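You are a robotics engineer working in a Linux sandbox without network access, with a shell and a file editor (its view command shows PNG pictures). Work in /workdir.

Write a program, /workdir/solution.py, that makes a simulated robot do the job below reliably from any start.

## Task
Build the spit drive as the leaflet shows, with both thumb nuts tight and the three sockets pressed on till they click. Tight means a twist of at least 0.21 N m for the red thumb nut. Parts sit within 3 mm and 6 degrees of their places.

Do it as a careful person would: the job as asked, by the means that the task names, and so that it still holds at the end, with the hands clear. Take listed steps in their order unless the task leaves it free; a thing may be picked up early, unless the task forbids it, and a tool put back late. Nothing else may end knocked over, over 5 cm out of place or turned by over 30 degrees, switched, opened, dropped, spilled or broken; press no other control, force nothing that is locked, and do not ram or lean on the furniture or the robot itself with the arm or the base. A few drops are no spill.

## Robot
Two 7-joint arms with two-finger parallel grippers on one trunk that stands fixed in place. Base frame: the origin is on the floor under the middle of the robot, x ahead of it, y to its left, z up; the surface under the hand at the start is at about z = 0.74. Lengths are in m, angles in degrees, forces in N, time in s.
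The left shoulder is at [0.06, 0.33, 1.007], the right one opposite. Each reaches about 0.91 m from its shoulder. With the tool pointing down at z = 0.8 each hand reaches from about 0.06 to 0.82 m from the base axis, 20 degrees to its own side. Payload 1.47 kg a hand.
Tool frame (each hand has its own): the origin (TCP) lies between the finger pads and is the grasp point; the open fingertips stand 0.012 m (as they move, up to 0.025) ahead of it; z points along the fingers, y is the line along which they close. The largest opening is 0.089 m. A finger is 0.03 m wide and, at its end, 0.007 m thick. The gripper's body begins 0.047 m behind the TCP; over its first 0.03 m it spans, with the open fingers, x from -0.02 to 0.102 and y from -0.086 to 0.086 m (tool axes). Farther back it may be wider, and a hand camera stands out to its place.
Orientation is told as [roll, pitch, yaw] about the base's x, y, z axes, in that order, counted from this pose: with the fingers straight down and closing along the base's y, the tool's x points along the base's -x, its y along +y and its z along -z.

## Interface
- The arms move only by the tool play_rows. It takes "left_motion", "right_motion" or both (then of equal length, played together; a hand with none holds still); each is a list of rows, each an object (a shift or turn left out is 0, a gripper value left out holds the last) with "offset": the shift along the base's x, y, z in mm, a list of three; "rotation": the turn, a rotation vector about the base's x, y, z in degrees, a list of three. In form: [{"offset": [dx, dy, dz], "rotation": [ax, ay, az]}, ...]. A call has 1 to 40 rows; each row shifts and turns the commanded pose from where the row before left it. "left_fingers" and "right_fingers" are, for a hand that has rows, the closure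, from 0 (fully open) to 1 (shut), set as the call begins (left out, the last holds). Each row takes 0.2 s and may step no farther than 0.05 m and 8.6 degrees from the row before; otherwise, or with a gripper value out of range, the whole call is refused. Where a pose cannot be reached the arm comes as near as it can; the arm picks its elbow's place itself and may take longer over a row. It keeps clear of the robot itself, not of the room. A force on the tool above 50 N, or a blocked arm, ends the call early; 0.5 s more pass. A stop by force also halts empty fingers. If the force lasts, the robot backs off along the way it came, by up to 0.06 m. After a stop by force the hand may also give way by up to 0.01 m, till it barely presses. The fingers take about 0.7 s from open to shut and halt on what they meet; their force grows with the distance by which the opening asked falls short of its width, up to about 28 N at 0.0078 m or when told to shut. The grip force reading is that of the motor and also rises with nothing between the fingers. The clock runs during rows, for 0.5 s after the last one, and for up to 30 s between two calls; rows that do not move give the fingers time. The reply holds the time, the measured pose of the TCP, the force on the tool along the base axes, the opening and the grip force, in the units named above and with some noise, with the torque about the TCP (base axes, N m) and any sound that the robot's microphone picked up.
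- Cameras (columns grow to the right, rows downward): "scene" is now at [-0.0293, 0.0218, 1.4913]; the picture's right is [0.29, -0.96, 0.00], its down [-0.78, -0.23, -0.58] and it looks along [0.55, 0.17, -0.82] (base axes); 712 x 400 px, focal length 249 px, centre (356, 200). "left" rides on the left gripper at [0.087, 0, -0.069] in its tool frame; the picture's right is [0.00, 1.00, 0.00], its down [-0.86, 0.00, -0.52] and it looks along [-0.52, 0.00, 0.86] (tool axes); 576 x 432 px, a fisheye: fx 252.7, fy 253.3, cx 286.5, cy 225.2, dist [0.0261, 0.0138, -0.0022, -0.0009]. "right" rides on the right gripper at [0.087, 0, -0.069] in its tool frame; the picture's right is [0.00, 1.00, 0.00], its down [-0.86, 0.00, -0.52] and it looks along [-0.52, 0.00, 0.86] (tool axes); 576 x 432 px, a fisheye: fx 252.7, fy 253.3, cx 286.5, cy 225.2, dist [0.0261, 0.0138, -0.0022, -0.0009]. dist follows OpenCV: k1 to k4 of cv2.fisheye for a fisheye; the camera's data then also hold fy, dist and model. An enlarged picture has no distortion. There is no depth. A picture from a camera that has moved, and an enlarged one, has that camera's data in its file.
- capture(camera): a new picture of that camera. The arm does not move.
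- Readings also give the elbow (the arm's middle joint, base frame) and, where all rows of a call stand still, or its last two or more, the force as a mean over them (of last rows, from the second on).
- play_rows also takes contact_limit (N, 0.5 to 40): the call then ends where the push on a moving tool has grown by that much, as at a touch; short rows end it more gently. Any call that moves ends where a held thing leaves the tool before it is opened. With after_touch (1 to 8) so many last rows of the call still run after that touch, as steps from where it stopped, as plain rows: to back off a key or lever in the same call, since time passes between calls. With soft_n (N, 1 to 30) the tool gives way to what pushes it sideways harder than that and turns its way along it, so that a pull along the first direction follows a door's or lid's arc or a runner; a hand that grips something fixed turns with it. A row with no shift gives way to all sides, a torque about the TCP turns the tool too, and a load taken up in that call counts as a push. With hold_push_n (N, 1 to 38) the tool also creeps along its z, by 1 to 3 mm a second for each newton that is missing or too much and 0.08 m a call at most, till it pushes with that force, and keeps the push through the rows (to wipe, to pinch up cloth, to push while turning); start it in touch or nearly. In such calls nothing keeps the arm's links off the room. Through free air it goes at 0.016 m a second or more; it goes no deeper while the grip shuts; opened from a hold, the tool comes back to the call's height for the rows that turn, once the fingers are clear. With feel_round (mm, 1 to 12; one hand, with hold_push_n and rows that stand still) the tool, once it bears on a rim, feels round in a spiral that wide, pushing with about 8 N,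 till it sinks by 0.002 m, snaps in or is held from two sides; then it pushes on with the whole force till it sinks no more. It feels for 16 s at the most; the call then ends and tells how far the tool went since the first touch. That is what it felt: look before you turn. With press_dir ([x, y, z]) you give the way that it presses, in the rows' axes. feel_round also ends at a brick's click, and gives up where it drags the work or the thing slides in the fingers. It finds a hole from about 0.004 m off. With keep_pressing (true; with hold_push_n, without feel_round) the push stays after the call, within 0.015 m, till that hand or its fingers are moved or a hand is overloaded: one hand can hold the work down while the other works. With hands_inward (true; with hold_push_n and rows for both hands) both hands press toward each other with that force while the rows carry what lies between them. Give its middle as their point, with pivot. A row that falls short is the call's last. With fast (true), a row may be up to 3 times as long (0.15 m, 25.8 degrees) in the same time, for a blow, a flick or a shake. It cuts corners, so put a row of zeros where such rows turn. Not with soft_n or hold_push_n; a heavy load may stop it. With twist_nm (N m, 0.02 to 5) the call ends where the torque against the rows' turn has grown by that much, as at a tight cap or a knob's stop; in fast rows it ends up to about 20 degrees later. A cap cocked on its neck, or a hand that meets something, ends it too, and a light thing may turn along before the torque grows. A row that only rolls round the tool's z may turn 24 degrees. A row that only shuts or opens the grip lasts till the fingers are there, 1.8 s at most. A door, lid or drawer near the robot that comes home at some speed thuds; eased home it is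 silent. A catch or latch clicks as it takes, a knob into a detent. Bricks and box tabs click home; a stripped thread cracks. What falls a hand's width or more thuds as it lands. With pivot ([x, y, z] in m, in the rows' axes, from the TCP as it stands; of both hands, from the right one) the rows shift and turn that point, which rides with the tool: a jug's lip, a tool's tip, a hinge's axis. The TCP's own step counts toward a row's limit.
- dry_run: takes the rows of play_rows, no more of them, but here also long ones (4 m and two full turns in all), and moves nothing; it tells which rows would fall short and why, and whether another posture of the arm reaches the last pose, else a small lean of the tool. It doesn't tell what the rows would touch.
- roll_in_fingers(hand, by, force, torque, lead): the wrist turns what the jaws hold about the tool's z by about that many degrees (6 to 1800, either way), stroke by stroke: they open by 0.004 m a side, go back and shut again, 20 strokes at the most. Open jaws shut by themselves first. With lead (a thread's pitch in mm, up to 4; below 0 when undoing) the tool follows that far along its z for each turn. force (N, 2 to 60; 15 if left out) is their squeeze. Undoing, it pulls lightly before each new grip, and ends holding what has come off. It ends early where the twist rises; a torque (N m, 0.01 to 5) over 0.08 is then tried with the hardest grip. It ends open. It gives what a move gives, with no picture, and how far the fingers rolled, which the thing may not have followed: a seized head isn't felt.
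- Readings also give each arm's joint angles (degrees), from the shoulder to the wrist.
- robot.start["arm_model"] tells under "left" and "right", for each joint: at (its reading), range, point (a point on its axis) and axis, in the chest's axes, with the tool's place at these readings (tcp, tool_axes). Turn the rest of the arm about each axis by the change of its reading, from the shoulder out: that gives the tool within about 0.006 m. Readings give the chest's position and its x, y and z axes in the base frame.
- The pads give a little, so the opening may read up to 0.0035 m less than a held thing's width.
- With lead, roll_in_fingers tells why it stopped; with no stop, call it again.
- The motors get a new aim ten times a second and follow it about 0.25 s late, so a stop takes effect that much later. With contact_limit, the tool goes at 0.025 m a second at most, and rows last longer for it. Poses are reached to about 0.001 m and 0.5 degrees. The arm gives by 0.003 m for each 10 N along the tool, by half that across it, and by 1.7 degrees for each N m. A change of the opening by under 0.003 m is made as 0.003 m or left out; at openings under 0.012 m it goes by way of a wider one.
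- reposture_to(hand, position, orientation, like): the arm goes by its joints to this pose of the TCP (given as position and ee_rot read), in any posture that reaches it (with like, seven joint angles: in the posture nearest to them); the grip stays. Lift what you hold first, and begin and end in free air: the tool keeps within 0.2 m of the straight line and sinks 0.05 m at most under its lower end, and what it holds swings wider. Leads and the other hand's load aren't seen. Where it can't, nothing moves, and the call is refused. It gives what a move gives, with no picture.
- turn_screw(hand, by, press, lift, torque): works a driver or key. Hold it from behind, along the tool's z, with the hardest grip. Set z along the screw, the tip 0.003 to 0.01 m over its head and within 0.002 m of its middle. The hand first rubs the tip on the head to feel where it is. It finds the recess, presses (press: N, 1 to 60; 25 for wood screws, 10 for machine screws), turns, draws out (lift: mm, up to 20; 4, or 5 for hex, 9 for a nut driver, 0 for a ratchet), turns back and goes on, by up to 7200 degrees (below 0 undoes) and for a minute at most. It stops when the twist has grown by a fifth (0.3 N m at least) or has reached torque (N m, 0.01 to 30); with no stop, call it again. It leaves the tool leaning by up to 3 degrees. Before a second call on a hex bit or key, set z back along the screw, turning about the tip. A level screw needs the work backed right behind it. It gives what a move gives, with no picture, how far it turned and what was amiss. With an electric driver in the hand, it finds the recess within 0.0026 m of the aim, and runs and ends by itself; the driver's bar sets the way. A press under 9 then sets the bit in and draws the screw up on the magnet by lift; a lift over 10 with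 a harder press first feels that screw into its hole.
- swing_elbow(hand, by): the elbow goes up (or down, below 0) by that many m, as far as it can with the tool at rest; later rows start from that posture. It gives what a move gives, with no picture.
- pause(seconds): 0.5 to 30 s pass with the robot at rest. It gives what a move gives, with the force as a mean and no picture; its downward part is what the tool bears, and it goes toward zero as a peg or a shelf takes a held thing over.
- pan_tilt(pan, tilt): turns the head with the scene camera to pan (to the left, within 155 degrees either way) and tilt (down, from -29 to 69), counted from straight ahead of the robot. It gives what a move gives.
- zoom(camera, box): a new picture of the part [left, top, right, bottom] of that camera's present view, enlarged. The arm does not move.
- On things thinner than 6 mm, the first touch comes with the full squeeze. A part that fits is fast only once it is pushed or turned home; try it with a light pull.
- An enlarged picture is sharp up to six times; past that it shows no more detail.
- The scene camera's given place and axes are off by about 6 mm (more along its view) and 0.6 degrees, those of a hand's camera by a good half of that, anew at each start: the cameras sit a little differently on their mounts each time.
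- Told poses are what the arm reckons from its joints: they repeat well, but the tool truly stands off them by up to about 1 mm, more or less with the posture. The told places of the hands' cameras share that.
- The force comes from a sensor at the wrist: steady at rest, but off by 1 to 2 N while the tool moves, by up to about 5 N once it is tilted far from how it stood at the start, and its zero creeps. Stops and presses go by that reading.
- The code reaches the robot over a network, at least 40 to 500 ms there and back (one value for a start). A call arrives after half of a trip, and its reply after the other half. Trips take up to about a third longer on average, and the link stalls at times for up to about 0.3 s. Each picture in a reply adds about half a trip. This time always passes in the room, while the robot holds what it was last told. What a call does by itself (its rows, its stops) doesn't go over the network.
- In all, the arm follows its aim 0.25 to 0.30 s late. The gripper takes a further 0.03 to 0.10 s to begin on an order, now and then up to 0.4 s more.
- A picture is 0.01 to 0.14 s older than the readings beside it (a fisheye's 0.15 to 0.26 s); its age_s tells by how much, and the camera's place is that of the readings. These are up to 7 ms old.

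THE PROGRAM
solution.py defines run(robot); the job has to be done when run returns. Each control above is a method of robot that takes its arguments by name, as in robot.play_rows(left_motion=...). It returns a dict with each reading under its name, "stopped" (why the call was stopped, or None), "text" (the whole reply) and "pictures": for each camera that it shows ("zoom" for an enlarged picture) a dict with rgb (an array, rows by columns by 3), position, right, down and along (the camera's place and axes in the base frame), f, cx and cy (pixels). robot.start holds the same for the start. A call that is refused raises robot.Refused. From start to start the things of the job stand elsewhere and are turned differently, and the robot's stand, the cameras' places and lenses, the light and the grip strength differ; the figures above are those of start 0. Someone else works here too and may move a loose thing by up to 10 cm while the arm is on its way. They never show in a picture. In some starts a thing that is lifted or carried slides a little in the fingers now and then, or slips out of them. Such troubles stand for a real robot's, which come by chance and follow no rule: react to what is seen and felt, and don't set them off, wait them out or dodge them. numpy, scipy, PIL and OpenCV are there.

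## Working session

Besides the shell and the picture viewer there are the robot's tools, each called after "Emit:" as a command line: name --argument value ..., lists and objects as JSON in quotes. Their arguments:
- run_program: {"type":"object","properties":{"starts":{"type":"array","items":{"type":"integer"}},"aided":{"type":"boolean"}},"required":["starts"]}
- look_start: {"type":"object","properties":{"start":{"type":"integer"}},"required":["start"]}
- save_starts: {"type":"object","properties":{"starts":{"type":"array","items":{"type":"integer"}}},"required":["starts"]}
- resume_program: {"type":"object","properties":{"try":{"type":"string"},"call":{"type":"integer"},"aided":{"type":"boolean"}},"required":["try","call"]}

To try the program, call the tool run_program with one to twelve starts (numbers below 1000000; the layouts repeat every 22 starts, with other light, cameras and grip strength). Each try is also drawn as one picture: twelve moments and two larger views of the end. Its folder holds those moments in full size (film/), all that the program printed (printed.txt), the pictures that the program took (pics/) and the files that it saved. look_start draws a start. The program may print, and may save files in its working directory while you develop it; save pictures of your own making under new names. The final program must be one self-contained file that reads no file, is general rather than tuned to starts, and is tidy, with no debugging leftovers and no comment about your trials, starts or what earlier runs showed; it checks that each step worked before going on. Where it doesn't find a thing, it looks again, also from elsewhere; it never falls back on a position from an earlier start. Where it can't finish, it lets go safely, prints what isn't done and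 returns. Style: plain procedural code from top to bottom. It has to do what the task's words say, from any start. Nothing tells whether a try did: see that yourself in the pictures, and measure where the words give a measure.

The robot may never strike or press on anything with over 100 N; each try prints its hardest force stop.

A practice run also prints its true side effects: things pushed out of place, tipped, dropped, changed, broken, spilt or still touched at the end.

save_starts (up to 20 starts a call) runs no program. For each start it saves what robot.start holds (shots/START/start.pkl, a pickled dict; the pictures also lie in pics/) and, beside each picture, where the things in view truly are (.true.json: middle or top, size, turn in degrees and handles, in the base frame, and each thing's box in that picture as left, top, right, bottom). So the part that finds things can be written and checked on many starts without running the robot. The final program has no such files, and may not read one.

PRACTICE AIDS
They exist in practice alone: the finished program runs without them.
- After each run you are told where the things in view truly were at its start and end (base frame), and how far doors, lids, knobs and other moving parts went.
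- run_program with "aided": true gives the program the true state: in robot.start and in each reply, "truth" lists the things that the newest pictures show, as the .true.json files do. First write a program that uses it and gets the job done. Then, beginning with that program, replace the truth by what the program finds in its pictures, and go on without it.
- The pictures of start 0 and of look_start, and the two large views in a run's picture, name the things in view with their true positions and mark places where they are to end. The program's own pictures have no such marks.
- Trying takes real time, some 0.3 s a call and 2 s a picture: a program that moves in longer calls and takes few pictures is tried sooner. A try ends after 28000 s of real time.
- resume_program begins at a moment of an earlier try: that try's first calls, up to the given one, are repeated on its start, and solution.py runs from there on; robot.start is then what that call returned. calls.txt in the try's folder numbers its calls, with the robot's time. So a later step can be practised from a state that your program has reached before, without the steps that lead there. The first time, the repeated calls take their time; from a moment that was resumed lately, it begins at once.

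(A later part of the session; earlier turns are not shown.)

```bash
cd /workdir; sed -n 330,760p solution.py
```

```text
        result[spins, columns] = outline[spins, columns] @ turn_z(yaw).T
    result[:, :3] += shift
    return result


@lru_cache
def teeth(kind):
    """The top edges of a gear's teeth."""
    count, profile = TEETH[kind]
    root = profile[0][0]
    tooth = [lines([[r, side * w, 10] for r, w in profile], 3) for side in (-1, 1)]
    tooth.append(placed(lines([[root, -1, 10], [root, 1, 10]], 3), 180 / count))
    return np.vstack([placed(np.vstack(tooth), 360 * k / count) for k in range(count)])


def square_hole():
    return lines([[7.2, 0, 32], [0, 7.2, 32], [-7.2, 0, 32], [0, -7.2, 32], [7.2, 0, 32]], 1.2)


def outline_of(kind, facing):
    """The edges of a thing that show from the bearing `facing`."""
    if kind == "brass gear":
        pieces = [teeth(kind), ring(4.9, 46), ring(5.9, 45, facing), ring(10, 33.5, facing), flanks(10, 14, 32, facing)]
    elif kind == "white gear":
        pieces = [teeth(kind), ring(4.3, 23.3), ring(5, 24), ring(9.8, 23.6), ring(10, 10, facing)]
    elif kind == "sleeve":
        pieces = [ring(4.3, 25.3), ring(5, 26), ring(9.3, 25.3), ring(9.3, 0, facing), flanks(9.3, 2, 24, facing)]
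    elif kind == "thumb nut":
        pieces = [ring(4.2, 18.4), ring(4.8, 19), ring(14.5, 19), ring(14.7, 7, facing)]
    elif kind == "socket":
        pieces = [square_hole(), ring(13.35, 32), ring(13.35, 0, facing), flanks(13.35, 2, 30, facing)]
    elif kind == "pin":
        pieces = [ring(2.8, 0), ring(4, -1.2, facing), flanks(4, -12, -2, facing)]
    elif kind == "stud":
        pieces = [ring(3, 0), ring(4, -1, facing), flanks(4, -12, -2, facing)]
    elif kind == "bar":
        holes = [placed(ring(radius, 8), 0, (place, 0, 0))
                 for place, radius in zip(POSTS[[0, 1, 3, 5, 6]], (5.2, 10.9, 10.9, 10.9, 5.2))]
        pieces = holes + [rectangle(*BAR_HALF, 8, 6)]
    elif kind == "rest":
        pieces = [placed(rectangle(*REST_ENDS, 0, 4), 0, (side * REST_HALF[0], 0, 0)) for side in (-1, 1)]
        pieces += [lines([[-135, y, -8], [135, y, -8]], 10) for y in (-REST_HALF[1] / MM, REST_HALF[1] / MM)]
    elif kind == "deck":
        x, y = np.array(BASE_HALF) / MM
        pieces = [lines([[side * x, -y, 0], [side * x, y, 0]], 2.5) for side in (-1, 1)]
        pieces += [lines([[-x, side * y, 0], [x, side * y, 0]], 6) for side in (-1, 1)]
        pieces += [placed(ring(3, 0, count=8), 0, (place, 0, top - DECK)) for place, top in zip(POSTS, POST_TOPS)]
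    elif kind == "base":
        pieces = [placed(outline_of("stud" if abs(place) == STUD else "pin", facing - 90), 0, (place, 0, top - DECK))
                  for place, top in zip(POSTS, POST_TOPS)] + [rectangle(*BASE_HALF, 0, 14)]
    else:
        corners = [[side * LEAFLET_HALF, -up * LEAFLET_LEAN, up * LEAFLET_HEIGHT]
                   for side, up in ((-1, 0), (1, 0), (1, 1), (-1, 1), (-1, 0))]
        pieces = [lines(np.array(corners) / MM + 2 * UP, 20)]
    outline = np.vstack(pieces)
    if kind in ("bar", "rest", "deck", "base"):
        outline[:, 6] = 1
    return outline


# ---------------------------------------------------------------- matching outlines

def edge_field(view, blur, power):
    """Each pixel's edge direction as a doubled angle; power 1 leaves the contrast out."""
    blur = round(max(blur, 0.8) * 2) / 2
    if (blur, power) not in view.edges:
        image = cv2.GaussianBlur(np.sqrt(view.rgb.astype(np.float32) + 8), (0, 0), blur)
        gx, gy = cv2.Sobel(image, cv2.CV_32F, 1, 0), cv2.Sobel(image, cv2.CV_32F, 0, 1)
        energy = (gx * gx + gy * gy).sum(2)
        scale = (energy + 4 * np.median(energy) + 0.02 / blur ** 2) ** -power
        view.edges[blur, power] = np.dstack([(gx * gx - gy * gy).sum(2) * scale, 2 * (gx * gy).sum(2) * scale])
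    return view.edges[blur, power]


def edge_scores(view, outline, shifts, blur, power=1.0):
    """How well the picture's edges follow the outline at each of the shifts (blur in m)."""
    away = np.linalg.norm(shifts.mean(0) + outline[:, :3].mean(0) - view.position)
    field = edge_field(view, blur * view.f / away, power).astype(np.float32)
    points = ((outline[:, :3] - view.position) @ view.axes).astype(np.float32)
    along = (outline[:, 3:6] @ view.axes).astype(np.float32)
    cx, cy, f = np.float32([*view.centre, view.f])
    scores = []
    for batch in np.array_split((shifts @ view.axes).astype(np.float32), len(shifts) // 4000 + 1):
        depth = np.maximum(batch[:, 2:] + points[:, 2], 0.001)
        x, y = (batch[:, :1] + points[:, 0]) / depth, (batch[:, 1:2] + points[:, 1]) / depth
        dx, dy = along[:, 0] - x * along[:, 2], along[:, 1] - y * along[:, 2]
        edge = cv2.remap(field, cx + f * x, cy + f * y, cv2.INTER_LINEAR)
        agreement = edge[..., 0] * (dy * dy - dx * dx) - edge[..., 1] * 2 * dx * dy
        scores.append((agreement / (dx * dx + dy * dy + 1e-9)).mean(1))
    return np.concatenate(scores)


def grid_of(*axes):
    return np.stack(np.meshgrid(*axes, indexing="ij"), -1).reshape(-1, len(axes))


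def fit(view, outline, start, span, step, finest=0.1 * MM):
    """Fit [x, y, z, yaw, lean] within start +- span, from a grid of that step down to a fine one.

    The lean is about the y axis. Returns the pose and its quality, from 0 (no such edges) to 1.
    """
    def posed(yaw, lean):
        result, axes = placed(outline, yaw), turn_y(lean)
        return np.c_[(result[:, :3] - middle) @ axes.T + middle, result[:, 3:6] @ axes.T]

    middle = UP * outline[:, 2].mean()
    best, span = np.array(start, float), np.array(span, float)
    reach = np.linalg.norm(outline[:, :3] - middle, axis=1).max()
    while True:
        steps = np.r_[[step] * 3, [np.degrees(1.5 * step / reach)] * 2]
        ranges = [b + s * np.arange(-n, n + 1) for b, s, n in zip(best, steps, np.ceil(span / steps - 1e-6))]
        shifts, turns = grid_of(*ranges[:3]), grid_of(*ranges[3:])
        scores = np.array([edge_scores(view, posed(*turn), shifts, 0.5 * step, 0.8) for turn in turns])
        i, j = np.unravel_index(scores.argmax(), scores.shape)
        best = np.r_[shifts[j], turns[i]]
        if step <= finest:
            break
        span, step = np.where(span > 0, steps, 0), step / 2
    edges = posed(*best[3:])
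    shown = in_picture(view, edges[:, :3] + best[:3], 0).mean()
    quality = edge_scores(view, edges, best[None, :3], 0.25 * MM)[0] / max(shown, 0.4)
    return np.r_[best[:3] + middle - turn_y(best[4]) @ middle, best[3:]], quality


def fit_upright(view, kind, foot, reach, step=1.2 * MM):
    """Fit a thing that stands upright near a known place."""
    outline = outline_of(kind, bearing(view.position - foot))
    return fit(view, outline, [*foot, 0, 0], [reach, reach, 0, KINDS[kind].period / 2 if kind in KINDS else 0, 0], step)


def fit_held(view, kind, foot, yaw, head, span):
    """Fit a part between the fingers, in axes that are turned to the head: it can only lean about y."""
    frame = turn_z(head)
    turned = SimpleNamespace(**{**vars(view), "position": view.position @ frame, "axes": frame.T @ view.axes})
    outline = placed(outline_of(kind, 0), yaw - head)
    if "gear" in kind:
        ahead, aside = outline[:, 0], abs(outline[:, 1])
        outline = outline[(outline[:, 6] == 0) | (ahead > 0.003 + 0.4 * (KINDS[kind].radius - aside))]
    pose, quality = fit(turned, outline, [*foot @ frame, 0, 0], span, (1.5 if kind == "bar" else 0.9) * MM)
    return frame @ pose[:3], pose[3] + yaw, pose[4], quality


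# ---------------------------------------------------------------- room for the gripper

def box(pose, xs, ys):
    corners = np.array([[xs[0], ys[0]], [xs[1], ys[0]], [xs[1], ys[1]], [xs[0], ys[1]]])
    return pose[:2] + corners @ turn_z(pose[2])[:2, :2].T


def disc(centre, radius):
    return centre[:2] + radius * toward(np.arange(0, 360, 15)).T


def height_map(job, parts, apart=(9, 9)):
    """How high the fixtures and these parts stand, without the round things at the point `apart`."""
    def around(half):
        return -half, half

    blocks = [(DECK, box(job.base, *map(around, BASE_HALF))),
              (TABLE + 0.007, box(job.base, around(BASE_HALF[0] + 0.021), around(0.012)))]
    blocks.append((REST, box(job.rest, *map(around, REST_HALF))))
    blocks += [(REST + 0.004, box(job.rest, end + np.array(around(REST_ENDS[0])), around(REST_ENDS[1])))
               for end in around(REST_HALF[0])]
    blocks += [(TABLE + (up + 0.04) * LEAFLET_HEIGHT,
                box(job.leaflet, around(LEAFLET_HALF), (-LEAFLET_FOOT, -up * LEAFLET_LEAN)))
               for up in np.linspace(0, 1, 26)]
    rounds = [(post_top(job, post), 0.004, 0) for post in range(len(POSTS))]
    for part in parts:
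        if part.kind == "bar":
            blocks.append((part.foot[2] + 0.008, box(np.r_[part.foot[:2], part.yaw], *map(around, BAR_HALF))))
        else:
            rounds += [(part.foot, radius, top) for radius, _, top in KINDS[part.kind].tiers]
    blocks += [(foot[2] + top, disc(foot, radius)) for foot, radius, top in rounds if distance(foot, apart) > 0.004]
    heights = np.full(MAP_SHAPE, TABLE, np.float32)
    for top, corners in sorted(blocks, key=lambda block: block[0]):
        cells = ((corners - MAP_CORNER) / MAP_CELL)[:, ::-1]
        cv2.fillConvexPoly(heights, (16 * cells).round().astype(np.int32), float(top), shift=4)
    return heights


def widened(heights, margin):
    size = 2 * round(margin / MAP_CELL) + 1
    return cv2.dilate(heights, cv2.getStructuringElement(cv2.MORPH_ELLIPSE, (size, size)))


def height_at(heights, points):
    cells = np.clip(((points[..., :2] - MAP_CORNER) / MAP_CELL).round().astype(int), 0, np.array(MAP_SHAPE) - 1)
    return heights[cells[..., 0], cells[..., 1]]


def under_deck(job, points, margin=0.0):
    """Whether points are in the room between the base's legs, and clear of its gearbox and motor."""
    along, across, z = np.moveaxis((points - np.r_[job.base[:2], 0]) @ turn_z(job.base[2]), -1, 0)
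    gearbox = (abs(along) < 0.036 + margin) & (abs(across) < 0.034 + margin)
    motor = (abs(along + 0.08) < 0.05 + margin) & (abs(across) < 0.016 + margin)
    return ((abs(along) < BASE_HALF[0] - 0.005 - margin) & (abs(across) < BASE_HALF[1] + 0.004 + margin)
            & (z > TABLE) & (z < DECK - 0.005 - margin) & ~gearbox & ~motor)


def in_free_air(job, heights, points, margin=0.0):
    return (points[..., 2] > height_at(heights, points)) | under_deck(job, points, margin)


def gripper_points(opening):
    """Points on the gripper's skin, in the tool frame."""
    half, tip = opening / 2 / MM, tip_depth(opening) / MM
    finger = [(0, tip - 41), (0, tip), (7, tip), (7, tip - 6), (15, tip - 9), (15, tip - 41), (48, -46), (48, -75)]
    points = [lines([[x, side * (half + y), z] for y, z in finger], 5)[:, :3]
              for side in (-1, 1) for x in (-16, -8, 0, 8, 16)]
    for sizes in (((-22, 22, 6), (-52, 52, 12), (-47, -100, 3)), ((22, 105, 10), (-18, 18, 5), (-62, -100, 2)),
                  ((-57, -22, 5), (-30, 30, 7), (-84, -123, 2)), ((-60, 60, 4), (-60, 60, 4), (-150, -300, 4))):
        points.append(MM * grid_of(*(np.linspace(*size) for size in sizes)))
    return np.vstack(points)


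def gap_under(heights, points, pose):
    """How far the tool's points could sink from that pose before one touches."""
    points = pose[:3] + points @ tool_axes(*pose[3:]).T
    return (points[:, 2] - height_at(heights, points)).min()


def hovering(pose):
    return np.r_[pose[:2], HOVER, pose[3:]]


def vantage(job, hand, point, z, turn=0.0, tilt=0.0):
    """A pose over a point, or as near it as the arm reaches, with the head turned from outward."""
    out = outward(job, hand, point)
    pose = np.r_[point[:2], z, out + turn, tilt]
    while stretch(job, hand, pose) > FULL_STRETCH - 0.005:
        pose[:2] -= 0.005 * toward(out)
    return pose


def free_ways(job, hand, start, goal, points):
    """Ways with as much room as there is: straight, drawn back from the leaflet, or alongside the base."""
    routes = [[start, goal]]
    for back, z in ((0.04, HOVER), (0.1, HOVER), (0.18, HOVER), (0.28, HOVER), (0.15, 1.08)):
        drawn_back = [np.r_[pose[0] - back, pose[1], max(pose[2], z), pose[3:]] for pose in (start, goal)]
        routes.append([start, *drawn_back, goal])
    for x in job.base[0] + np.array([-0.125, 0.105]) if job.held else []:
        routes += [[start, np.r_[x, goal[1:]], goal], [start, np.r_[x, start[1:]], np.r_[x, goal[1:]], goal]]
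    ways = [np.array([start] + [pose for a, b in zip(route, route[1:]) for pose in poses_between(a, b, 0.018, 6)])
            for route in routes]
    heights = height_map(job, job.parts)
    for margin in (0.02, 0.008, 0.002):
        wide = widened(heights, margin)
        free = [(route, poses) for route, poses in zip(routes, ways)
                if all(gap_under(wide, points, pose) > 0.004 and stretch(job, hand, pose) < FULL_STRETCH + 0.004
                       for pose in poses[1:])]
        if free:
            return free
    raise Trouble("there is no free way for the hand")


def skimming(job, ways, points):
    """The lowest of these ways, brought down near to what is under it: a part that slips won't fall far.

    It still passes over any loose part, wherever that may have been moved to.
    """
    tallest = max([KINDS[part.kind].height for part in job.parts if part.post is None], default=0)
    wide = widened(np.maximum(height_map(job, job.parts), TABLE + tallest + 3 * MM - SKIM), 0.02)
    for poses in ways:
        least = np.minimum([pose[2] - gap_under(wide, points, pose) + SKIM for pose in poses], poses[:, 2])
        apart = abs(np.arange(len(poses)) - np.arange(len(poses))[:, None])
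        poses[:, 2] = (least - 0.018 * np.maximum(apart - 1, 0)).max(1)
    lowest = min(poses[:, 2].min() for poses in ways)
    return min(ways, key=lambda poses: np.sum(poses[:, 2] - lowest + 0.015))


def travel(job, hand, goal, **options):
    """Bring a hand to a pose in free air; the other hand makes way, and an arm that has twisted is set right."""
    twisted = abs(job.reading[hand + "_joint angles"][2]) > 40 and distance(pose_of(job, hand), goal) > 0.1
    if job.busy != hand or twisted and not job.held:
        park(job)
    job.busy, job.base = hand, job.bases.get(hand, job.base)
    follow_way(job, hand, goal, **options)


def follow_way(job, hand, goal, **options):
    """A held part first goes straight up; an arm that gets stuck on the way goes on from higher up."""
    start, points = pose_of(job, hand), gripper_points(max(opening_of(job, hand), options.get("opening", 0)))
    if job.held:
        points = np.vstack([points, job.held.points])
        poses = skimming(job, [poses for _, poses in free_ways(job, hand, hovering(start), goal, points)], points)
        stopped = move(job, hand, poses[0], *poses, step=0.026, **options)
    else:
        stopped = move(job, hand, *free_ways(job, hand, start, goal, points)[0][0][1:], **options)
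    if stopped == OUT_OF_REACH:
        higher = raised(hovering(pose_of(job, hand)), 0.06)
        stopped = move(job, hand, *free_ways(job, hand, higher, goal, points)[0][0], step=0.026, **options)
    if job.held:
        check_grip(job, hand)
    if stopped:
        raise Trouble(f"the {hand} hand was stopped on its way: {stopped}")


def take_parked_posture(job, hand):
    call(job, "reposture_to", hand=hand, position=PARKED[hand][:3].tolist(),
         orientation=[0, 0, float(wrap(PARKED[hand][3] - 180))], like=PARKED_JOINTS)


def is_high(job, hand):
    """Whether a hand is over all that may stand on the table."""
    return pose_of(job, hand)[2] > HIGH - 0.01


def park(job):
    if job.busy:
        (move if is_high(job, job.busy) else follow_way)(job, job.busy, PARKED[job.busy])
        take_parked_posture(job, job.busy)
        job.busy = None


# ---------------------------------------------------------------- choosing grips

def grip_pose(kind, foot, head, tilt=0, shift=0, higher=0):
    """The tool pose that holds an upright part, with the fingertips as low as that kind allows."""
    cosine, sine = toward(tilt)
    tips = max(foot[2] + KINDS[kind].floor + higher, TABLE + 2 * MM)
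    z = tips + tip_depth(KINDS[kind].width) * cosine + 0.016 * abs(sine)
    return np.r_[foot[:2] + shift * toward(head), z, head, tilt]


def station_costs(job, part, foot, heads, turn):
    """For each hand, grip and head, how awkward it is to hold the part at a place; inf where it can't be."""
    heights = height_map(job, [other for other in job.parts if other is not part], foot)
    maps = [(cost, widened(heights, margin)) for margin, cost in ((0.002, 70), (0.004, 25), (0.008, 10), (0.012, 0))]
    points = gripper_points(KINDS[part.kind].width + PLAY)
    turns = np.array([turn_z(head).T for head in heads])
    costs = np.full((len(HANDS), len(GRIPS), len(heads)), np.inf)
    for g, (tilt, shift, higher) in enumerate(GRIPS):
        if tilt * shift > 0 and abs(tilt) > 18:
            continue
        axes = tool_axes(0, tilt)
        skin = foot + (grip_pose(part.kind, foot, 0, *GRIPS[g])[:3] - foot + points @ axes.T) @ turns
        tight = np.full(len(heads), np.inf)
        for cost, wide in maps:
            tight[(skin[..., 2] - height_at(wide, skin)).min(1) > MM] = cost
        for index, hand in enumerate(HANDS):
            wrist = wrap(heads - outward(job, hand, foot))
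            reach = wrist_distance(job, hand, np.r_[foot[:2], HOVER] + shift * turns[:, 0], axes[:, 2] @ turns)
            cost = (tight + 0.06 * abs(wrist - turn) + 0.3 * np.maximum(abs(wrist) - 120, 0)
                    + 200 * np.maximum(reach - 0.6, 0) + strain(job, hand, foot + 0.03 * UP, axes[:, 2] @ turns)
                    + 0.5 * abs(tilt) + 6 * (shift != 0) + 45 * (higher != 0))
            costs[index, g] = np.where((abs(wrist) <= WRIST_RANGE) & (reach <= FULL_STRETCH), cost, np.inf)
    return costs


def plan_move(job, part, goal, goal_yaw, turn, hands=HANDS):
    """The least awkward way for one hand to take a part to a goal; `turn` is the head it likes best."""
    period = KINDS[part.kind].period or 6
    steps = np.arange(0, 360, 6)
    heads = part.yaw + steps, part.yaw + wrap(goal_yaw - part.yaw, period) + steps
    taking, putting = (station_costs(job, part, foot, options, turn) for foot, options in zip((part.foot, goal), heads))
    if part.kind == "bar":
        taking[..., steps % 180 > 0] = np.inf
    best = SimpleNamespace(cost=np.inf)
    for hand in hands:
        index = HANDS.index(hand)
        outs = outward(job, hand, part.foot), outward(job, hand, goal)
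        first, last = (out + wrap(options - out) for out, options in zip(outs, heads))
        costs = taking[index][:, :, None] + putting[index][:, None, :] + 0.03 * abs(last - first[:, None])
        costs += 0.03 * abs(first - pose_of(job, hand)[3])[:, None] + 4 * (hand != job.busy)
        costs[:, (steps - steps[:, None]) % period > 0] = np.inf
        g, i, j = np.unravel_index(costs.argmin(), costs.shape)
        if costs[g, i, j] < best.cost:
            best = SimpleNamespace(cost=costs[g, i, j], hand=hand, goal=goal, yaw=goal_yaw,
                                   take=grip_pose(part.kind, part.foot, first[i], *GRIPS[g]),
                                   put=grip_pose(part.kind, goal, last[j], *GRIPS[g]))
    return best


def free_places(job, part, room=0.025):
    """Places on the table with room round them, amid the things that are known to stand on it."""
    deck = box(job.base, *[(-half, half) for half in BASE_HALF])
    known = np.vstack([*job.ground, deck, job.leaflet[:2], job.rest[:2]])
    places = grid_of(np.arange(0.2, 0.9, 0.02), np.arange(-0.7, 0.7, 0.02), [TABLE])
    wide = widened(height_map(job, [other for other in job.parts if other is not part]), KINDS[part.kind].radius + room)
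    return places[(Delaunay(known).find_simplex(places[:, :2]) >= 0) & (height_at(wide, places) < TABLE + MM)]


def plan_relay(job, part, goal, goal_yaw, turn):
    """The first of two moves that take a part to a goal by way of the table."""
    places = free_places(job, part)
    farther = np.max([np.linalg.norm(places[:, :2] - job.shoulder[hand][:2], axis=1) for hand in HANDS], axis=0)
    best, tried = SimpleNamespace(cost=np.inf), [part.foot]
    others = [other for other in job.parts if other is not part]
    for place in places[np.argsort(farther)]:
        if len(tried) > 6 or min(distance(place, other) for other in tried) < 0.07:
            continue
        tried.append(place)
        first = plan_move(job, part, place, part.yaw, turn)
        later = SimpleNamespace(**{**vars(job), "parts": others})
        relayed = SimpleNamespace(kind=part.kind, foot=place, yaw=part.yaw)
        first.cost += plan_move(later, relayed, goal, goal_yaw, turn).cost
        best = min(best, first, key=lambda plan: plan.cost)
    return best


# ---------------------------------------------------------------- finding things

def new_part(kind, foot, yaw, quality=1.0, doubtful=False):
    """A part is loose till it has a post, and fast once it is screwed or pressed down where it needs that.

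    It is doubtful where it may have fallen and landed the wrong way up.
    """
    return SimpleNamespace(kind=kind, foot=foot, yaw=yaw, quality=quality, doubtful=doubtful, post=None, fast=False)


def colours_round(view, middles, radius):
    """The median red, green and blue on level circles."""
    pixels = project(view, middles[..., None, :] + ring(radius / MM, 0, count=24)[:, :3])
    pixels = np.clip(pixels.round().astype(int), 0, np.array(view.rgb.shape[1::-1]) - 1)
    return np.median(view.rgb[pixels[..., 1], pixels[..., 0]], axis=-2).T + 1


def has_colour(view, kind, middles, share):
    """Whether the picture has that kind's colour round these points, at a share of the kind's radius."""
    red, green, blue = colours_round(view, middles, share * KINDS[kind].radius)
    table = colours_round(view, middles, KINDS[kind].radius + 0.035)[1]
    if kind == "brass gear":
        return blue < 0.66 * green
    if kind == "thumb nut":
        return (green < 0.72 * red) & (blue > 0.78 * green)
    dark = (green < 0.72 * table) | (green < 0.55 * np.median(view.rgb[::8, ::8, 1]))
    grey = (green > 0.8 * red) & (blue > 0.64 * red) & (blue < 1.25 * red)
    return grey & (dark if kind == "socket" else green > 0.38 * table)


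def rough_outline(kind):
```

```bash
cd /workdir; sed -n 760,1215p solution.py
```

```text
def rough_outline(kind):
    """The edges of a thing that look the same from all sides and at any yaw."""
    return np.vstack({"brass gear": [ring(35, 8, count=40)],
                      "white gear": [spokes(20.5, 10, 24), ring(9.8, 24, count=12), ring(4.7, 24, count=12)],
                      "thumb nut": [ring(14.7, 17, count=24), ring(4.5, 19, count=12)],
                      "socket": [ring(13.5, 30, count=24), ring(13.5, 2, count=12)],
                      "sleeve": [ring(9.5, 25, count=18), ring(4.7, 26, count=18)]}[kind])


def unhidden(job, heights, eye, points):
    """Whether nothing known is between an eye and these points."""
    rays = points[:, None] + (np.linspace(0.08, 0.9, 110) ** 2)[:, None] * (eye - points)[:, None]
    return in_free_air(job, heights, rays).all(1)


def in_sight(job, view, heights, feet, height):
    """Whether things of that height could stand at the feet with their tops in the picture."""
    tops, vacant = feet + height * UP, height_at(heights, feet) < feet[:, 2] + MM
    return vacant & in_picture(view, tops, 10) & unhidden(job, heights, view.position, tops)


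def spot(job, view, fixed):
    """The loose parts that a picture shows standing on the table."""
    xs, ys = job.base[0] + np.arange(-0.4, 0.4, 2 * MM), job.base[1] + np.arange(-0.66, 0.66, 2 * MM)
    places = grid_of(xs, ys, [TABLE])
    shown = in_picture(view, places + 0.015 * UP, 10)
    found = []
    for kind, least in SPOTTED.items():
        if not free_posts(job, kind) or not shown.any():
            continue
        spec, blur = KINDS[kind], (3.5 if kind == "brass gear" else 1.2) * MM
        scores = np.zeros(len(places), np.float32)
        scores[shown] = edge_scores(view, rough_outline(kind), places[shown], blur)
        highest = cv2.dilate(scores.reshape(len(xs), len(ys)), np.ones((15, 15))).ravel()
        peaks = np.flatnonzero((scores == highest) & (scores > 0.3))
        peaks = places[peaks[np.argsort(-scores[peaks])][:60]]
        for place in peaks[in_sight(job, view, fixed, peaks, spec.face)][:10]:
            if any(distance(place, other.foot) < KINDS[other.kind].radius + 6 * MM for other in found):
                continue
            pose, quality = fit_upright(view, kind, place, 5 * MM)
            if quality > least and has_colour(view, kind, pose[:3] + spec.face * UP, 0.58 if kind in TEETH else 0.76):
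                found.append(new_part(kind, pose[:3], pose[3], quality, job.upset))
    return found


def loose(job, kind):
    return [part for part in job.parts if part.kind == kind and part.post is None]


def free_posts(job, kind):
    taken = [part.post for part in job.parts if part.kind == kind]
    return [post for post in KINDS[kind].posts if post not in taken]


def missing(job, kind):
    return len(loose(job, kind)) < len(free_posts(job, kind))


def untried(job, point):
    """Whether no close look at this place has been in vain."""
    return all(distance(point, other) > 0.02 for other in job.cleared)


def notice(job, view):
    """Bring the list of loose parts up to date with a picture."""
    settled = [part for part in job.parts if part.post is not None or part.kind == "bar"]
    fixed = widened(height_map(job, settled), 4 * MM)
    found = spot(job, view, fixed)
    for kind in SPOTTED:
        known = loose(job, kind)
        for part in known:
            if in_sight(job, view, fixed, part.foot[None], KINDS[kind].height)[0]:
                part.quality *= 0.6
        for new in (part for part in found if part.kind == kind):
            old = next((part for part in known if distance(part.foot, new.foot) < 0.018), None)
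            if old:
                vars(old).update(foot=new.foot, yaw=new.yaw, quality=new.quality)
            elif untried(job, new.foot):
                job.parts.append(new)
        wanted = len(free_posts(job, kind)) - bool(job.held and job.held.part.kind == kind)
        for part in sorted(loose(job, kind), key=lambda part: -part.quality)[wanted:]:
            forget(job, part)
    job.ground += [part.foot[:2] for part in found if part.quality > 0.7]


def forget(job, part):
    job.parts = [other for other in job.parts if other is not part]


def lose(job, part):
    forget(job, part)
    job.lost[part.kind] = part.foot


def view_from_above(job, point, hand, turn=0.0):
    """A wide look down at the table round a point."""
    pose = vantage(job, hand, point, 1.03, turn - outward(job, hand, point) / 2, 22)
    travel(job, hand, pose, opening=FULL_OPEN, rest=2)
    return look(job, hand, np.r_[pose[:2] + 0.08 * toward(pose[3]), TABLE], 0.3)


def overview(job, hand, point, radius):
    """A wide look at a point from high over all that stands on the table."""
    if job.busy != hand or not is_high(job, hand):
        park(job)
    job.busy, place = hand, np.array([max(point[0] - 0.22, 0.38), point[1]])
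    tilt = np.interp(point[0], [0.45, 0.75], [22, 40])
    move(job, hand, vantage(job, hand, place, max(point[2] + 0.34, HIGH), -outward(job, hand, place), tilt),
         opening=FULL_OPEN, rest=2)
    return look(job, hand, point, radius)


def find_fixture(job, kind, place, z, least, looks=5):
    """Find the leaflet, the base's deck, the bar or its rest round a likely place; returns x, y and yaw.

    It is sought strip by strip, so that the table's strong edge doesn't hide a faint one. The height is
    left free, since the camera may stand nearer or farther than told.
    """
    outline, middle = outline_of(kind, 180), 0.1 * (kind == "leaflet") * UP
    turn, along, step = (8, 0.13, 3 * MM) if kind == "deck" else (32, 0.012, 5 * MM)
    for aside in (0, 0.15, -0.15, 0.3, -0.3)[:looks]:
        x, y = place[0], place[1] + aside
        view = overview(job, "left", [x, y, z] + middle, 0.38)
        strips = [fit(view, outline, [x + ahead, y, z, 90, 0], [0.015, 0.22, 0, turn, 0], step, step)[0]
                  for ahead in np.linspace(-0.15, 0.15, 11)]
        rough, _ = max((fit(view, outline, pose, [0.006, 0.006, 0.015, 2, 0], 3 * MM, MM) for pose in strips),
                       key=lambda found: found[1])
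        view = look(job, "left", rough[:3] + middle, 0.25)
        pose, quality = fit(view, outline, rough, [0.012, along, 0.012, 2, 0], 3 * MM, 0.5 * MM)
        if quality > least:
            return pose[[0, 1, 3]]
    raise Trouble(f"the {kind} is not to be seen")


def find_bar(job):
    """Find the bar in front of the base, and return its x, y and yaw."""
    bar = find_fixture(job, "bar", job.base[:2] - (0.14, 0), REST, 0.6)
    job.parts = [part for part in job.parts if part.kind != "bar"] + [new_part("bar", np.r_[bar[:2], REST], bar[2])]
    return bar


def sight_base(job, pictures):
    """Where the base best fits a hand's pictures, which may each be a few millimetres off."""
    xs, ys = np.arange(-0.05, 0.05, 2 * MM), np.arange(-0.07, 0.07, 2 * MM)
    places, yaws = grid_of(job.base[0] + xs, job.base[1] + ys, [DECK]), job.base[2] + np.arange(-2, 3)
    scores = np.zeros((len(yaws), len(places)))
    for view in (corrected(picture, np.zeros(6)) for picture in pictures):
        outline = outline_of("base", bearing(view.position[:2] - job.base[:2]))
        for index, yaw in enumerate(yaws):
            found = edge_scores(view, placed(outline, yaw), places, MM, 0.8)
            scores[index] += widened(found.reshape(len(xs), len(ys)), 4 * MM).ravel()
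    index, place = np.unravel_index(scores.argmax(), scores.shape)
    return np.r_[places[place, :2], yaws[index]]


def adjust(pictures, values, reach, least):
    """Improve [camera error, base pose] by the tops of the posts; returns it, and how many pixels each is off."""
    def tops(values):
        return [post_top(SimpleNamespace(base=values[6:]), post) for post in range(len(POSTS))]

    def misses(values):
        views, places = [corrected(picture, values[:6]) for picture in pictures], tops(values)
        pixels = [project(views[index], places[post]) - pixel for index, post, pixel in sightings]
        return np.r_[np.ravel(pixels), 0.5 * values[:3] / 0.003, 0.5 * values[3:6] / 0.006]

    sightings = []
    for index, view in enumerate(corrected(picture, values[:6]) for picture in pictures):
        for post, top in enumerate(tops(values)):
            if in_picture(view, top, 30):
                kind = "stud" if post in KINDS["sleeve"].posts else "pin"
                pose, quality = fit_upright(view, kind, top, reach, 0.7 * MM)
                if quality > least:
                    sightings.append((index, post, project(view, pose[:3])))
    for loss in ("soft_l1", "cauchy"):
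        values = least_squares(misses, values, loss=loss, x_scale=[MM] * 8 + [0.2]).x
    return values, np.linalg.norm(misses(values)[:-6].reshape(-1, 2), axis=1)


def fit_posts(job, pictures):
    """The [camera error, base pose] that most sightings of posts agree with, their number, and that of all.

    The pins all look alike, so the base is also tried a pin farther either way.
    """
    base, fits = sight_base(job, pictures), []
    for pins in (0, -1, 1):
        values, _ = adjust(pictures, np.r_[np.zeros(6), base + np.r_[pins * PITCH * toward(base[2]), 0]], 0.012, 0.55)
        values, misses = adjust(pictures, values, 0.004, 0.45)
        fits.append((values, np.sum(misses < 1.5), len(misses)))
    return max(fits, key=lambda found: found[1])


def calibrate(job, hand):
    """See the posts from several sides: that tells both how the hand's camera sits and where the base is."""
    pictures = []
    for post, turn, z in SIGHTS:
        target = post_top(job, 3 + SIDE[hand] * post)
        travel(job, hand, vantage(job, hand, target, z, turn * SIDE[hand]), opening=FULL_OPEN, rest=2)
        pictures.append(look(job, hand, target, 0.11).raw)
        if len(pictures) < 6:
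            continue
        values, agreeing, sightings = fit_posts(job, pictures)
        if agreeing >= max(12, 0.6 * sightings):
            job.camera_error[hand], job.bases[hand], job.base = values[:6], values[6:], values[6:]
            return
    raise Trouble(f"the {hand} camera does not make out the base's pins")


# ---------------------------------------------------------------- parts that have fallen
# A stray is a part in any attitude: its middle is that of its widest tier, and its axes turn it about that.

@lru_cache
def solid(kind):
    """Points all over the faces of a part's tiers, about its middle."""
    rings = [ring(radius, z, count=int(radius + 3)) for outer, *ends in KINDS[kind].tiers / MM
             for z in ends for radius in np.arange(outer, 0, -8)]
    return np.vstack(rings)[:, :3] - KINDS[kind].waist * UP


@lru_cache
def rims(kind, from_above, rough):
    """A part's edges that are there from whatever side it is seen."""
    spec = KINDS[kind]
    pieces = [ring(radius - 0.15, z) for radius, *ends in spec.tiers[kind in TEETH:] / MM for z in ends]
    if kind in TEETH:
        face = 10 * from_above
        blurred = ring(35, face) if kind == "brass gear" else spokes(20.5, face, 36)
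        pieces.append(blurred if rough else placed(teeth(kind), 0, (face - 10) * MM * UP))
    if kind == "socket":
        pieces += [ring(6.3, 32) if rough else square_hole(), ring(6.3, 0)] + [ring(13.35, 11)] * (not rough)
    else:
        pieces += [ring(4.6, 0), ring(4.6, spec.height / MM)]
    return np.vstack(pieces)


def stray_outline(kind, axes, eye, rough):
    """The edges of a stray, about its middle, that show from the direction of the eye, evenly spaced as seen."""
    spec, eye = KINDS[kind], eye @ axes / np.linalg.norm(eye)
    sides = [flanks(*tier, bearing(eye)) for tier in spec.tiers[kind in TEETH:] / MM]
    outline = np.vstack([rims(kind, eye[2] > 0, rough)] + sides)
    rays = outline[:, None, :3] + np.geomspace(MM, 0.06, 16)[:, None] * eye
    off_axis, heights = np.hypot(rays[..., 0], rays[..., 1]), rays[..., 2]
    inside = [(off_axis < 0.96 * radius) & (heights > bottom) & (heights < top) for radius, bottom, top in spec.tiers]
    outline = outline[~np.any(inside, axis=(0, 2))]
    seen = outline[:, :3] @ (turn_z(bearing(eye)) @ turn_y(np.degrees(np.arccos(eye[2]))))[:, :2]
    outline = outline[np.unique((seen / (0.004 if rough else 0.0025)).round() @ [1, 1000], return_index=True)[1]]
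    return np.c_[(outline[:, :3] - spec.waist * UP) @ axes.T, outline[:, 3:6] @ axes.T]


def new_hunt(job, kind, views):
    """A search in some pictures; the part rests on top of what is known, or at the base also under its deck."""
    heights = height_map(job, job.parts)
    ground = -widened(-heights, 4 * MM)
    at_base = widened(heights, KINDS[kind].radius) > DECK - MM
    return SimpleNamespace(job=job, kind=kind, views=views, heights=heights,
                           grounds=[(ground, ground > 0), (np.where(ground < DECK - MM, ground, TABLE), at_base)])


def stray_scores(hunt, middles, axes, blur, power, shown=None):
    """How well the pictures show a stray at each of the places; a gear that is seen edge on tells nothing.

    Rough scores are told which picture shows which place; fine ones leave out the edges that are hidden.
    """
    scores, weights = np.zeros(len(middles)), np.full(len(middles), 0.3)
    for index, view in enumerate(hunt.views):
        eye = view.position - middles.mean(0)
        if hunt.kind in TEETH and abs(eye @ axes[:, 2]) < 0.3 * np.linalg.norm(eye):
            continue
        outline = stray_outline(hunt.kind, axes, eye, shown is not None)
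        if shown is None:
            points = outline[:, :3] + middles.mean(0)
            seen = in_picture(view, points, 2) & unhidden(hunt.job, hunt.heights, view.position, points + 2 * MM * UP)
            outline, weight = outline[seen], seen.mean()
        else:
            weight = shown[index]
        if np.any(weight):
            scores, weights = scores + weight * edge_scores(view, outline, middles, blur, power), weights + weight
    return scores / weights


def stray_places(hunt, places):
    """Those of the places that have edges and the right colour and are no known part; and which picture shows which."""
    job, radius = hunt.job, KINDS[hunt.kind].radius
    across, back, _ = ((places - np.r_[job.leaflet[:2], 0]) @ turn_z(job.leaflet[2])).T
    places = places[(abs(across) > LEAFLET_HALF) | (back > -0.01)]
    shown, likely = np.zeros((2, len(hunt.views), len(places)), bool)
    for index, view in enumerate(hunt.views):
        shown[index] = in_picture(view, places, 8)
        rays = (places - view.position) / np.linalg.norm(places - view.position, axis=1)[:, None]
        for part in (part for part in job.parts if part.kind != "bar"):
            for size, bottom, top in KINDS[part.kind].tiers[part.kind in TEETH and part.kind != hunt.kind:]:
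                off_ray = np.cross(rays, part.foot + (bottom + top) / 2 * UP - view.position)
                shown[index] &= np.linalg.norm(off_ray, axis=1) > size + 4 * MM
        if shown[index].any():
            pixels = project(view, places[:, None] + ring(0.8 * radius / MM, 0)[:, :3]).astype(np.float32)
            edges = np.linalg.norm(cv2.remap(edge_field(view, 1, 1.0), pixels, None, cv2.INTER_NEAREST), axis=2)
            likely[index] = shown[index] & (edges.mean(1) > 0.25) & has_colour(view, hunt.kind, places, 0.5)
    places, shown, likely = places[likely.any(0)], shown[:, likely.any(0)], likely[:, likely.any(0)]
    shown &= [unhidden(job, hunt.heights, view.position, places) for view in hunt.views]
    kept = (likely & shown).sum(0) > 0.45 * shown.sum(0)
    return places[kept], shown[:, kept]


def guess_strays(hunt, centre, reach):
    """For each attitude and ground, where near a point a resting part best fits the pictures."""
    kind, guesses = hunt.kind, []
    step = 0.005 if kind == "brass gear" else 0.0025
    spots = centre[:2] + grid_of(*[np.arange(-reach, reach, step)] * 2)
    for ground, where in hunt.grounds:
        places = np.c_[spots, height_at(ground, spots) + 0.012]
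        places = places[height_at(where, spots) & in_free_air(hunt.job, hunt.heights, places)]
        places, shown = stray_places(hunt, places)
        uneven = np.ptp(height_at(ground, places[:, None, :2] + solid(kind)[:, :2]), axis=1) > 3 * MM
        for lean in np.arange(0, 91 if kind == "sleeve" else 181, 22.5):
            tried = uneven | (lean in (0, 90, 180) or lean == 135 and kind in TEETH)
            for azimuth in np.linspace(0, 360, 1 + int(19 * toward(lean)[1]), endpoint=False) if tried.any() else []:
                axes = turn_z(azimuth) @ turn_y(lean)
                points, middles = solid(kind) @ axes.T, places[tried]
                middles[:, 2] = (height_at(ground, middles[:, None] + points) - points[:, 2]).max(1)
                scores = stray_scores(hunt, middles, axes, 0.7 * step - 0.5 * MM, 1.0, shown[:, tried])
                best = scores.argmax()
                guesses.append(SimpleNamespace(middle=middles[best], axes=axes, ground=ground, quality=scores[best]))
    return sorted(guesses, key=lambda guess: -guess.quality)


def fit_stray(hunt, guess):
    """Improve a guess in all the ways that a part can move; one picture doesn't tell its height."""
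    middle, axes, spec = guess.middle, guess.axes, KINDS[hunt.kind]
    ways = grid_of((0, -1, 1), (0, -1, 1), (0, -1, 1) if len(hunt.views) > 1 else [0])
    spins = np.linspace(0, spec.period, 6 if spec.period else 1, endpoint=False)
    for step in MM * np.array([2, 2, 1.5, 1.5, 1, 1, 0.5]):
        lean = 1.5 * step / (spec.radius + 0.006)
        leans = Rotation.from_rotvec(lean * grid_of((0, -1, 1), (0, -1, 1), [0])).as_matrix()
        for turns in ([turn_z(spin) for spin in spins], leans):
            middles = middle + step * ways
            scores = np.array([stray_scores(hunt, middles, axes @ turn, 0.5 * step, 0.8) for turn in turns])
            i, j = np.unravel_index(scores.argmax(), scores.shape)
            middle, axes = middles[j], axes @ turns[i]
        spins = np.unique(np.array([0, -1, 1]) * spec.period * step / 0.012)
    if hunt.kind == "sleeve" and axes[2, 2] < 0:
        axes = axes @ turn_y(180)
    body = middle + solid(hunt.kind) @ axes.T
    sunk = np.clip((height_at(guess.ground, body) - body[:, 2]).max() - 3 * MM, 0, 4 * MM)
    quality = stray_scores(hunt, middle[None], axes, 0.25 * MM, 1.0)[0] - 0.025 * sunk / MM
    return SimpleNamespace(kind=hunt.kind, middle=middle, axes=axes, quality=quality)


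def spot_strays(hunt, centre, reach):
    """The places round a centre where the pictures may show a stray, the likeliest first."""
    tiles = centre[:2] + grid_of(*(np.arange(-half, half + MM, 0.05) for half in reach))
    guesses = [guess for tile in tiles for guess in guess_strays(hunt, tile, 0.025)[:1]
               if untried(hunt.job, guess.middle)]
    guesses = sorted(guesses, key=lambda guess: -guess.quality)[:8]
    for guess in guesses:
        guess.quality += fit_stray(hunt, guess).quality
    return [guess.middle for guess in sorted(guesses, key=lambda guess: -guess.quality)
            if guess.quality > (0.25 if hunt.kind == "brass gear" else 0.7)]


def views_round(job, point, away, radius, count):
    """Pictures of a place from several of the sides that have it in sight."""
    hand, heights, views = nearer_hand(job, point), height_map(job, job.parts), []
    camera, camera_turn = job.mount[hand]
    for turn, tilt in SIDES:
        axes = tool_axes(outward(job, hand, point) + turn, tilt)
        place = point - axes @ (camera + camera_turn @ [0, -0.15 * away, away])
        pose = vantage(job, hand, place, max(place[2], HOVER), turn, tilt)
        if len(views) < count and unhidden(job, heights, pose[:3] + axes @ camera, point[None] + 0.004 * UP)[0]:
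            with suppress(Trouble):
                travel(job, hand, pose, opening=FULL_OPEN, rest=2)
                views.append(look(job, hand, point, radius))
    return views


def examine(job, kind, point):
    """Look closely at a place from three sides; returns the stray that is there, or None."""
    hunt = new_hunt(job, kind, views_round(job, point, 0.24, KINDS[kind].radius + 0.05, 3))
    strays = [fit_stray(hunt, guess) for guess in guess_strays(hunt, point, 0.03)[:10]] if len(hunt.views) > 1 else []
    stray = max(strays, key=lambda stray: stray.quality, default=None)
    if stray and stray.quality > (0.3 if kind == "brass gear" else 0.47):
        return stray
    job.cleared.append(point)
    return None


def find_stray(job, kind, views, centre, reach, tries):
    """Look closely at the likeliest places in these pictures till a stray is found."""
    for point in spot_strays(new_hunt(job, kind, views), centre, reach)[:tries] if views else []:
        stray = untried(job, point) and examine(job, kind, point)
        if stray:
            return stray
    return None


def search_round(job, kind, point):
    """Look for a part that was lost near a point."""
    centre = np.r_[point[:2], height_at(widened(height_map(job, []), 0.01), point) + 0.012]
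    centre[2] = min(centre[2], DECK + 0.05)
    return find_stray(job, kind, views_round(job, centre, 0.34, 0.17, 4), centre, (0.125, 0.125), 3)


def stray_grips(job, stray):
    """Ways to grip a stray, with their costs: best across its axis, with room to tilt it upright, or else any way."""
    spec, axis = KINDS[stray.kind], stray.axes[:, 2]
    by_hub = stray.kind in TEETH and axis[2] > 0.5
    radius, bottom, top = spec.tiers[1] if by_hub else max(spec.tiers, key=lambda tier: tier[0])
    foot, body = stray.middle - spec.waist * axis, stray.middle + solid(stray.kind) @ stray.axes.T
    contact, wide = foot + (bottom + top) / 2 * axis, widened(height_map(job, job.parts, stray.middle), 3 * MM)
    asides, depths = grid_of(MM * np.arange(-15, 16, 5), (0.012, 0.007, 0.004, 0.001)).T
    for head, play in grid_of(bearing(axis) + np.arange(0, 360, 15), (2 * PLAY, 0.8 * PLAY)):
        skew = min(abs(axis[:2] @ toward(head + 90)), 1)
        width = 2 * radius * np.sqrt(1 - skew ** 2) + (top - bottom) * skew
        opening = min(width + play, FULL_OPEN)
        points = gripper_points(opening) + (tip_depth(width) - tip_depth(opening)) * UP
        for tilt in range(LEANS[0], 71, 10):
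            axes = tool_axes(head, tilt)
            places = contact - np.c_[asides, 0 * asides, tip_depth(width) - depths] @ axes.T
            skins = places[:, None] + points @ axes.T
            free = in_free_air(job, wide, skins - 1.5 * MM * UP, 3 * MM).all(1)
            if by_hub:
                free &= ((skins - foot) @ axis).min(1) > bottom + 2 * MM
            lean = wrap(bearing([axis[2], axis[:2] @ toward(head)]), 180.1 if stray.kind == "sleeve" else 360)
            last = np.clip(tilt + lean, *LEANS) if skew < 0.27 else 0
            up = axes @ tool_axes(head, last)[2]
            for index in np.flatnonzero(free):
                lowest = min((body @ up).min(), (skins[index] @ up).min())
                cost = abs(tilt + lean - last) + 40 * skew if skew < 0.27 else 130 + 60 * (skew < 0.96)
                cost += 40 * (tilt > LEANS[1]) + 0.15 * (abs(tilt) + abs(last))
                cost += (3 * ((body @ up).min() - lowest) + 1.5 * abs(asides[index]) - 2 * depths[index] - play) / MM
                yield SimpleNamespace(cost=cost, take=np.r_[places[index], head, tilt], pointing=axes[:, 2],
                                      opening=opening, skew=skew, turn=last - tilt,
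                                      foot=stray.middle + (lowest - stray.middle @ up) * up)


def plan_rescue(job, stray):
    """The best grip on a stray that a hand can come to, from above or else along its fingers."""
    wide, plans = widened(height_map(job, job.parts, stray.middle), 2 * MM), []
    for grip in stray_grips(job, stray):
        for hand in HANDS:
            out = outward(job, hand, stray.middle)
            wrist = wrap(grip.take[3] - out)
            pose = np.r_[grip.take[:3], out + wrist, grip.take[4]]
            failures = sum(np.all(abs(pose - failed) < (0.03, 0.03, 0.03, 20, 15)) for failed in job.failed_grips[hand])
            cost = grip.cost + 0.06 * abs(wrist) + strain(job, hand, pose[:3], grip.pointing) + 40 * failures
            if abs(wrist) < WRIST_RANGE + 8:
                plans.append(SimpleNamespace(**{**vars(grip), "cost": cost, "take": pose, "hand": hand}))
    for plan in sorted(plans, key=lambda plan: plan.cost):
        axes, points = tool_axes(*plan.take[3:]), gripper_points(plan.opening)
        if max(stretch(job, plan.hand, pose) for pose in (plan.take, hovering(plan.take))) > FULL_STRETCH:
            continue
        core = stray.middle + 4 * MM * UP + 0.8 * solid(stray.kind) @ stray.axes.T
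        skin = np.vstack([plan.take[:3] + points @ axes.T, core])
        for way in (0.01 * UP, -0.09 * axes[:, 2]):
            path = skin + np.linspace(0.2, 1, 9)[:, None, None] * way
            if in_free_air(job, wide, path, 2 * MM).all() and (path[-1, :, 2] > height_at(wide, path[-1])).all():
                plan.before = plan.take + np.r_[way, 0, 0]
                return plan
```

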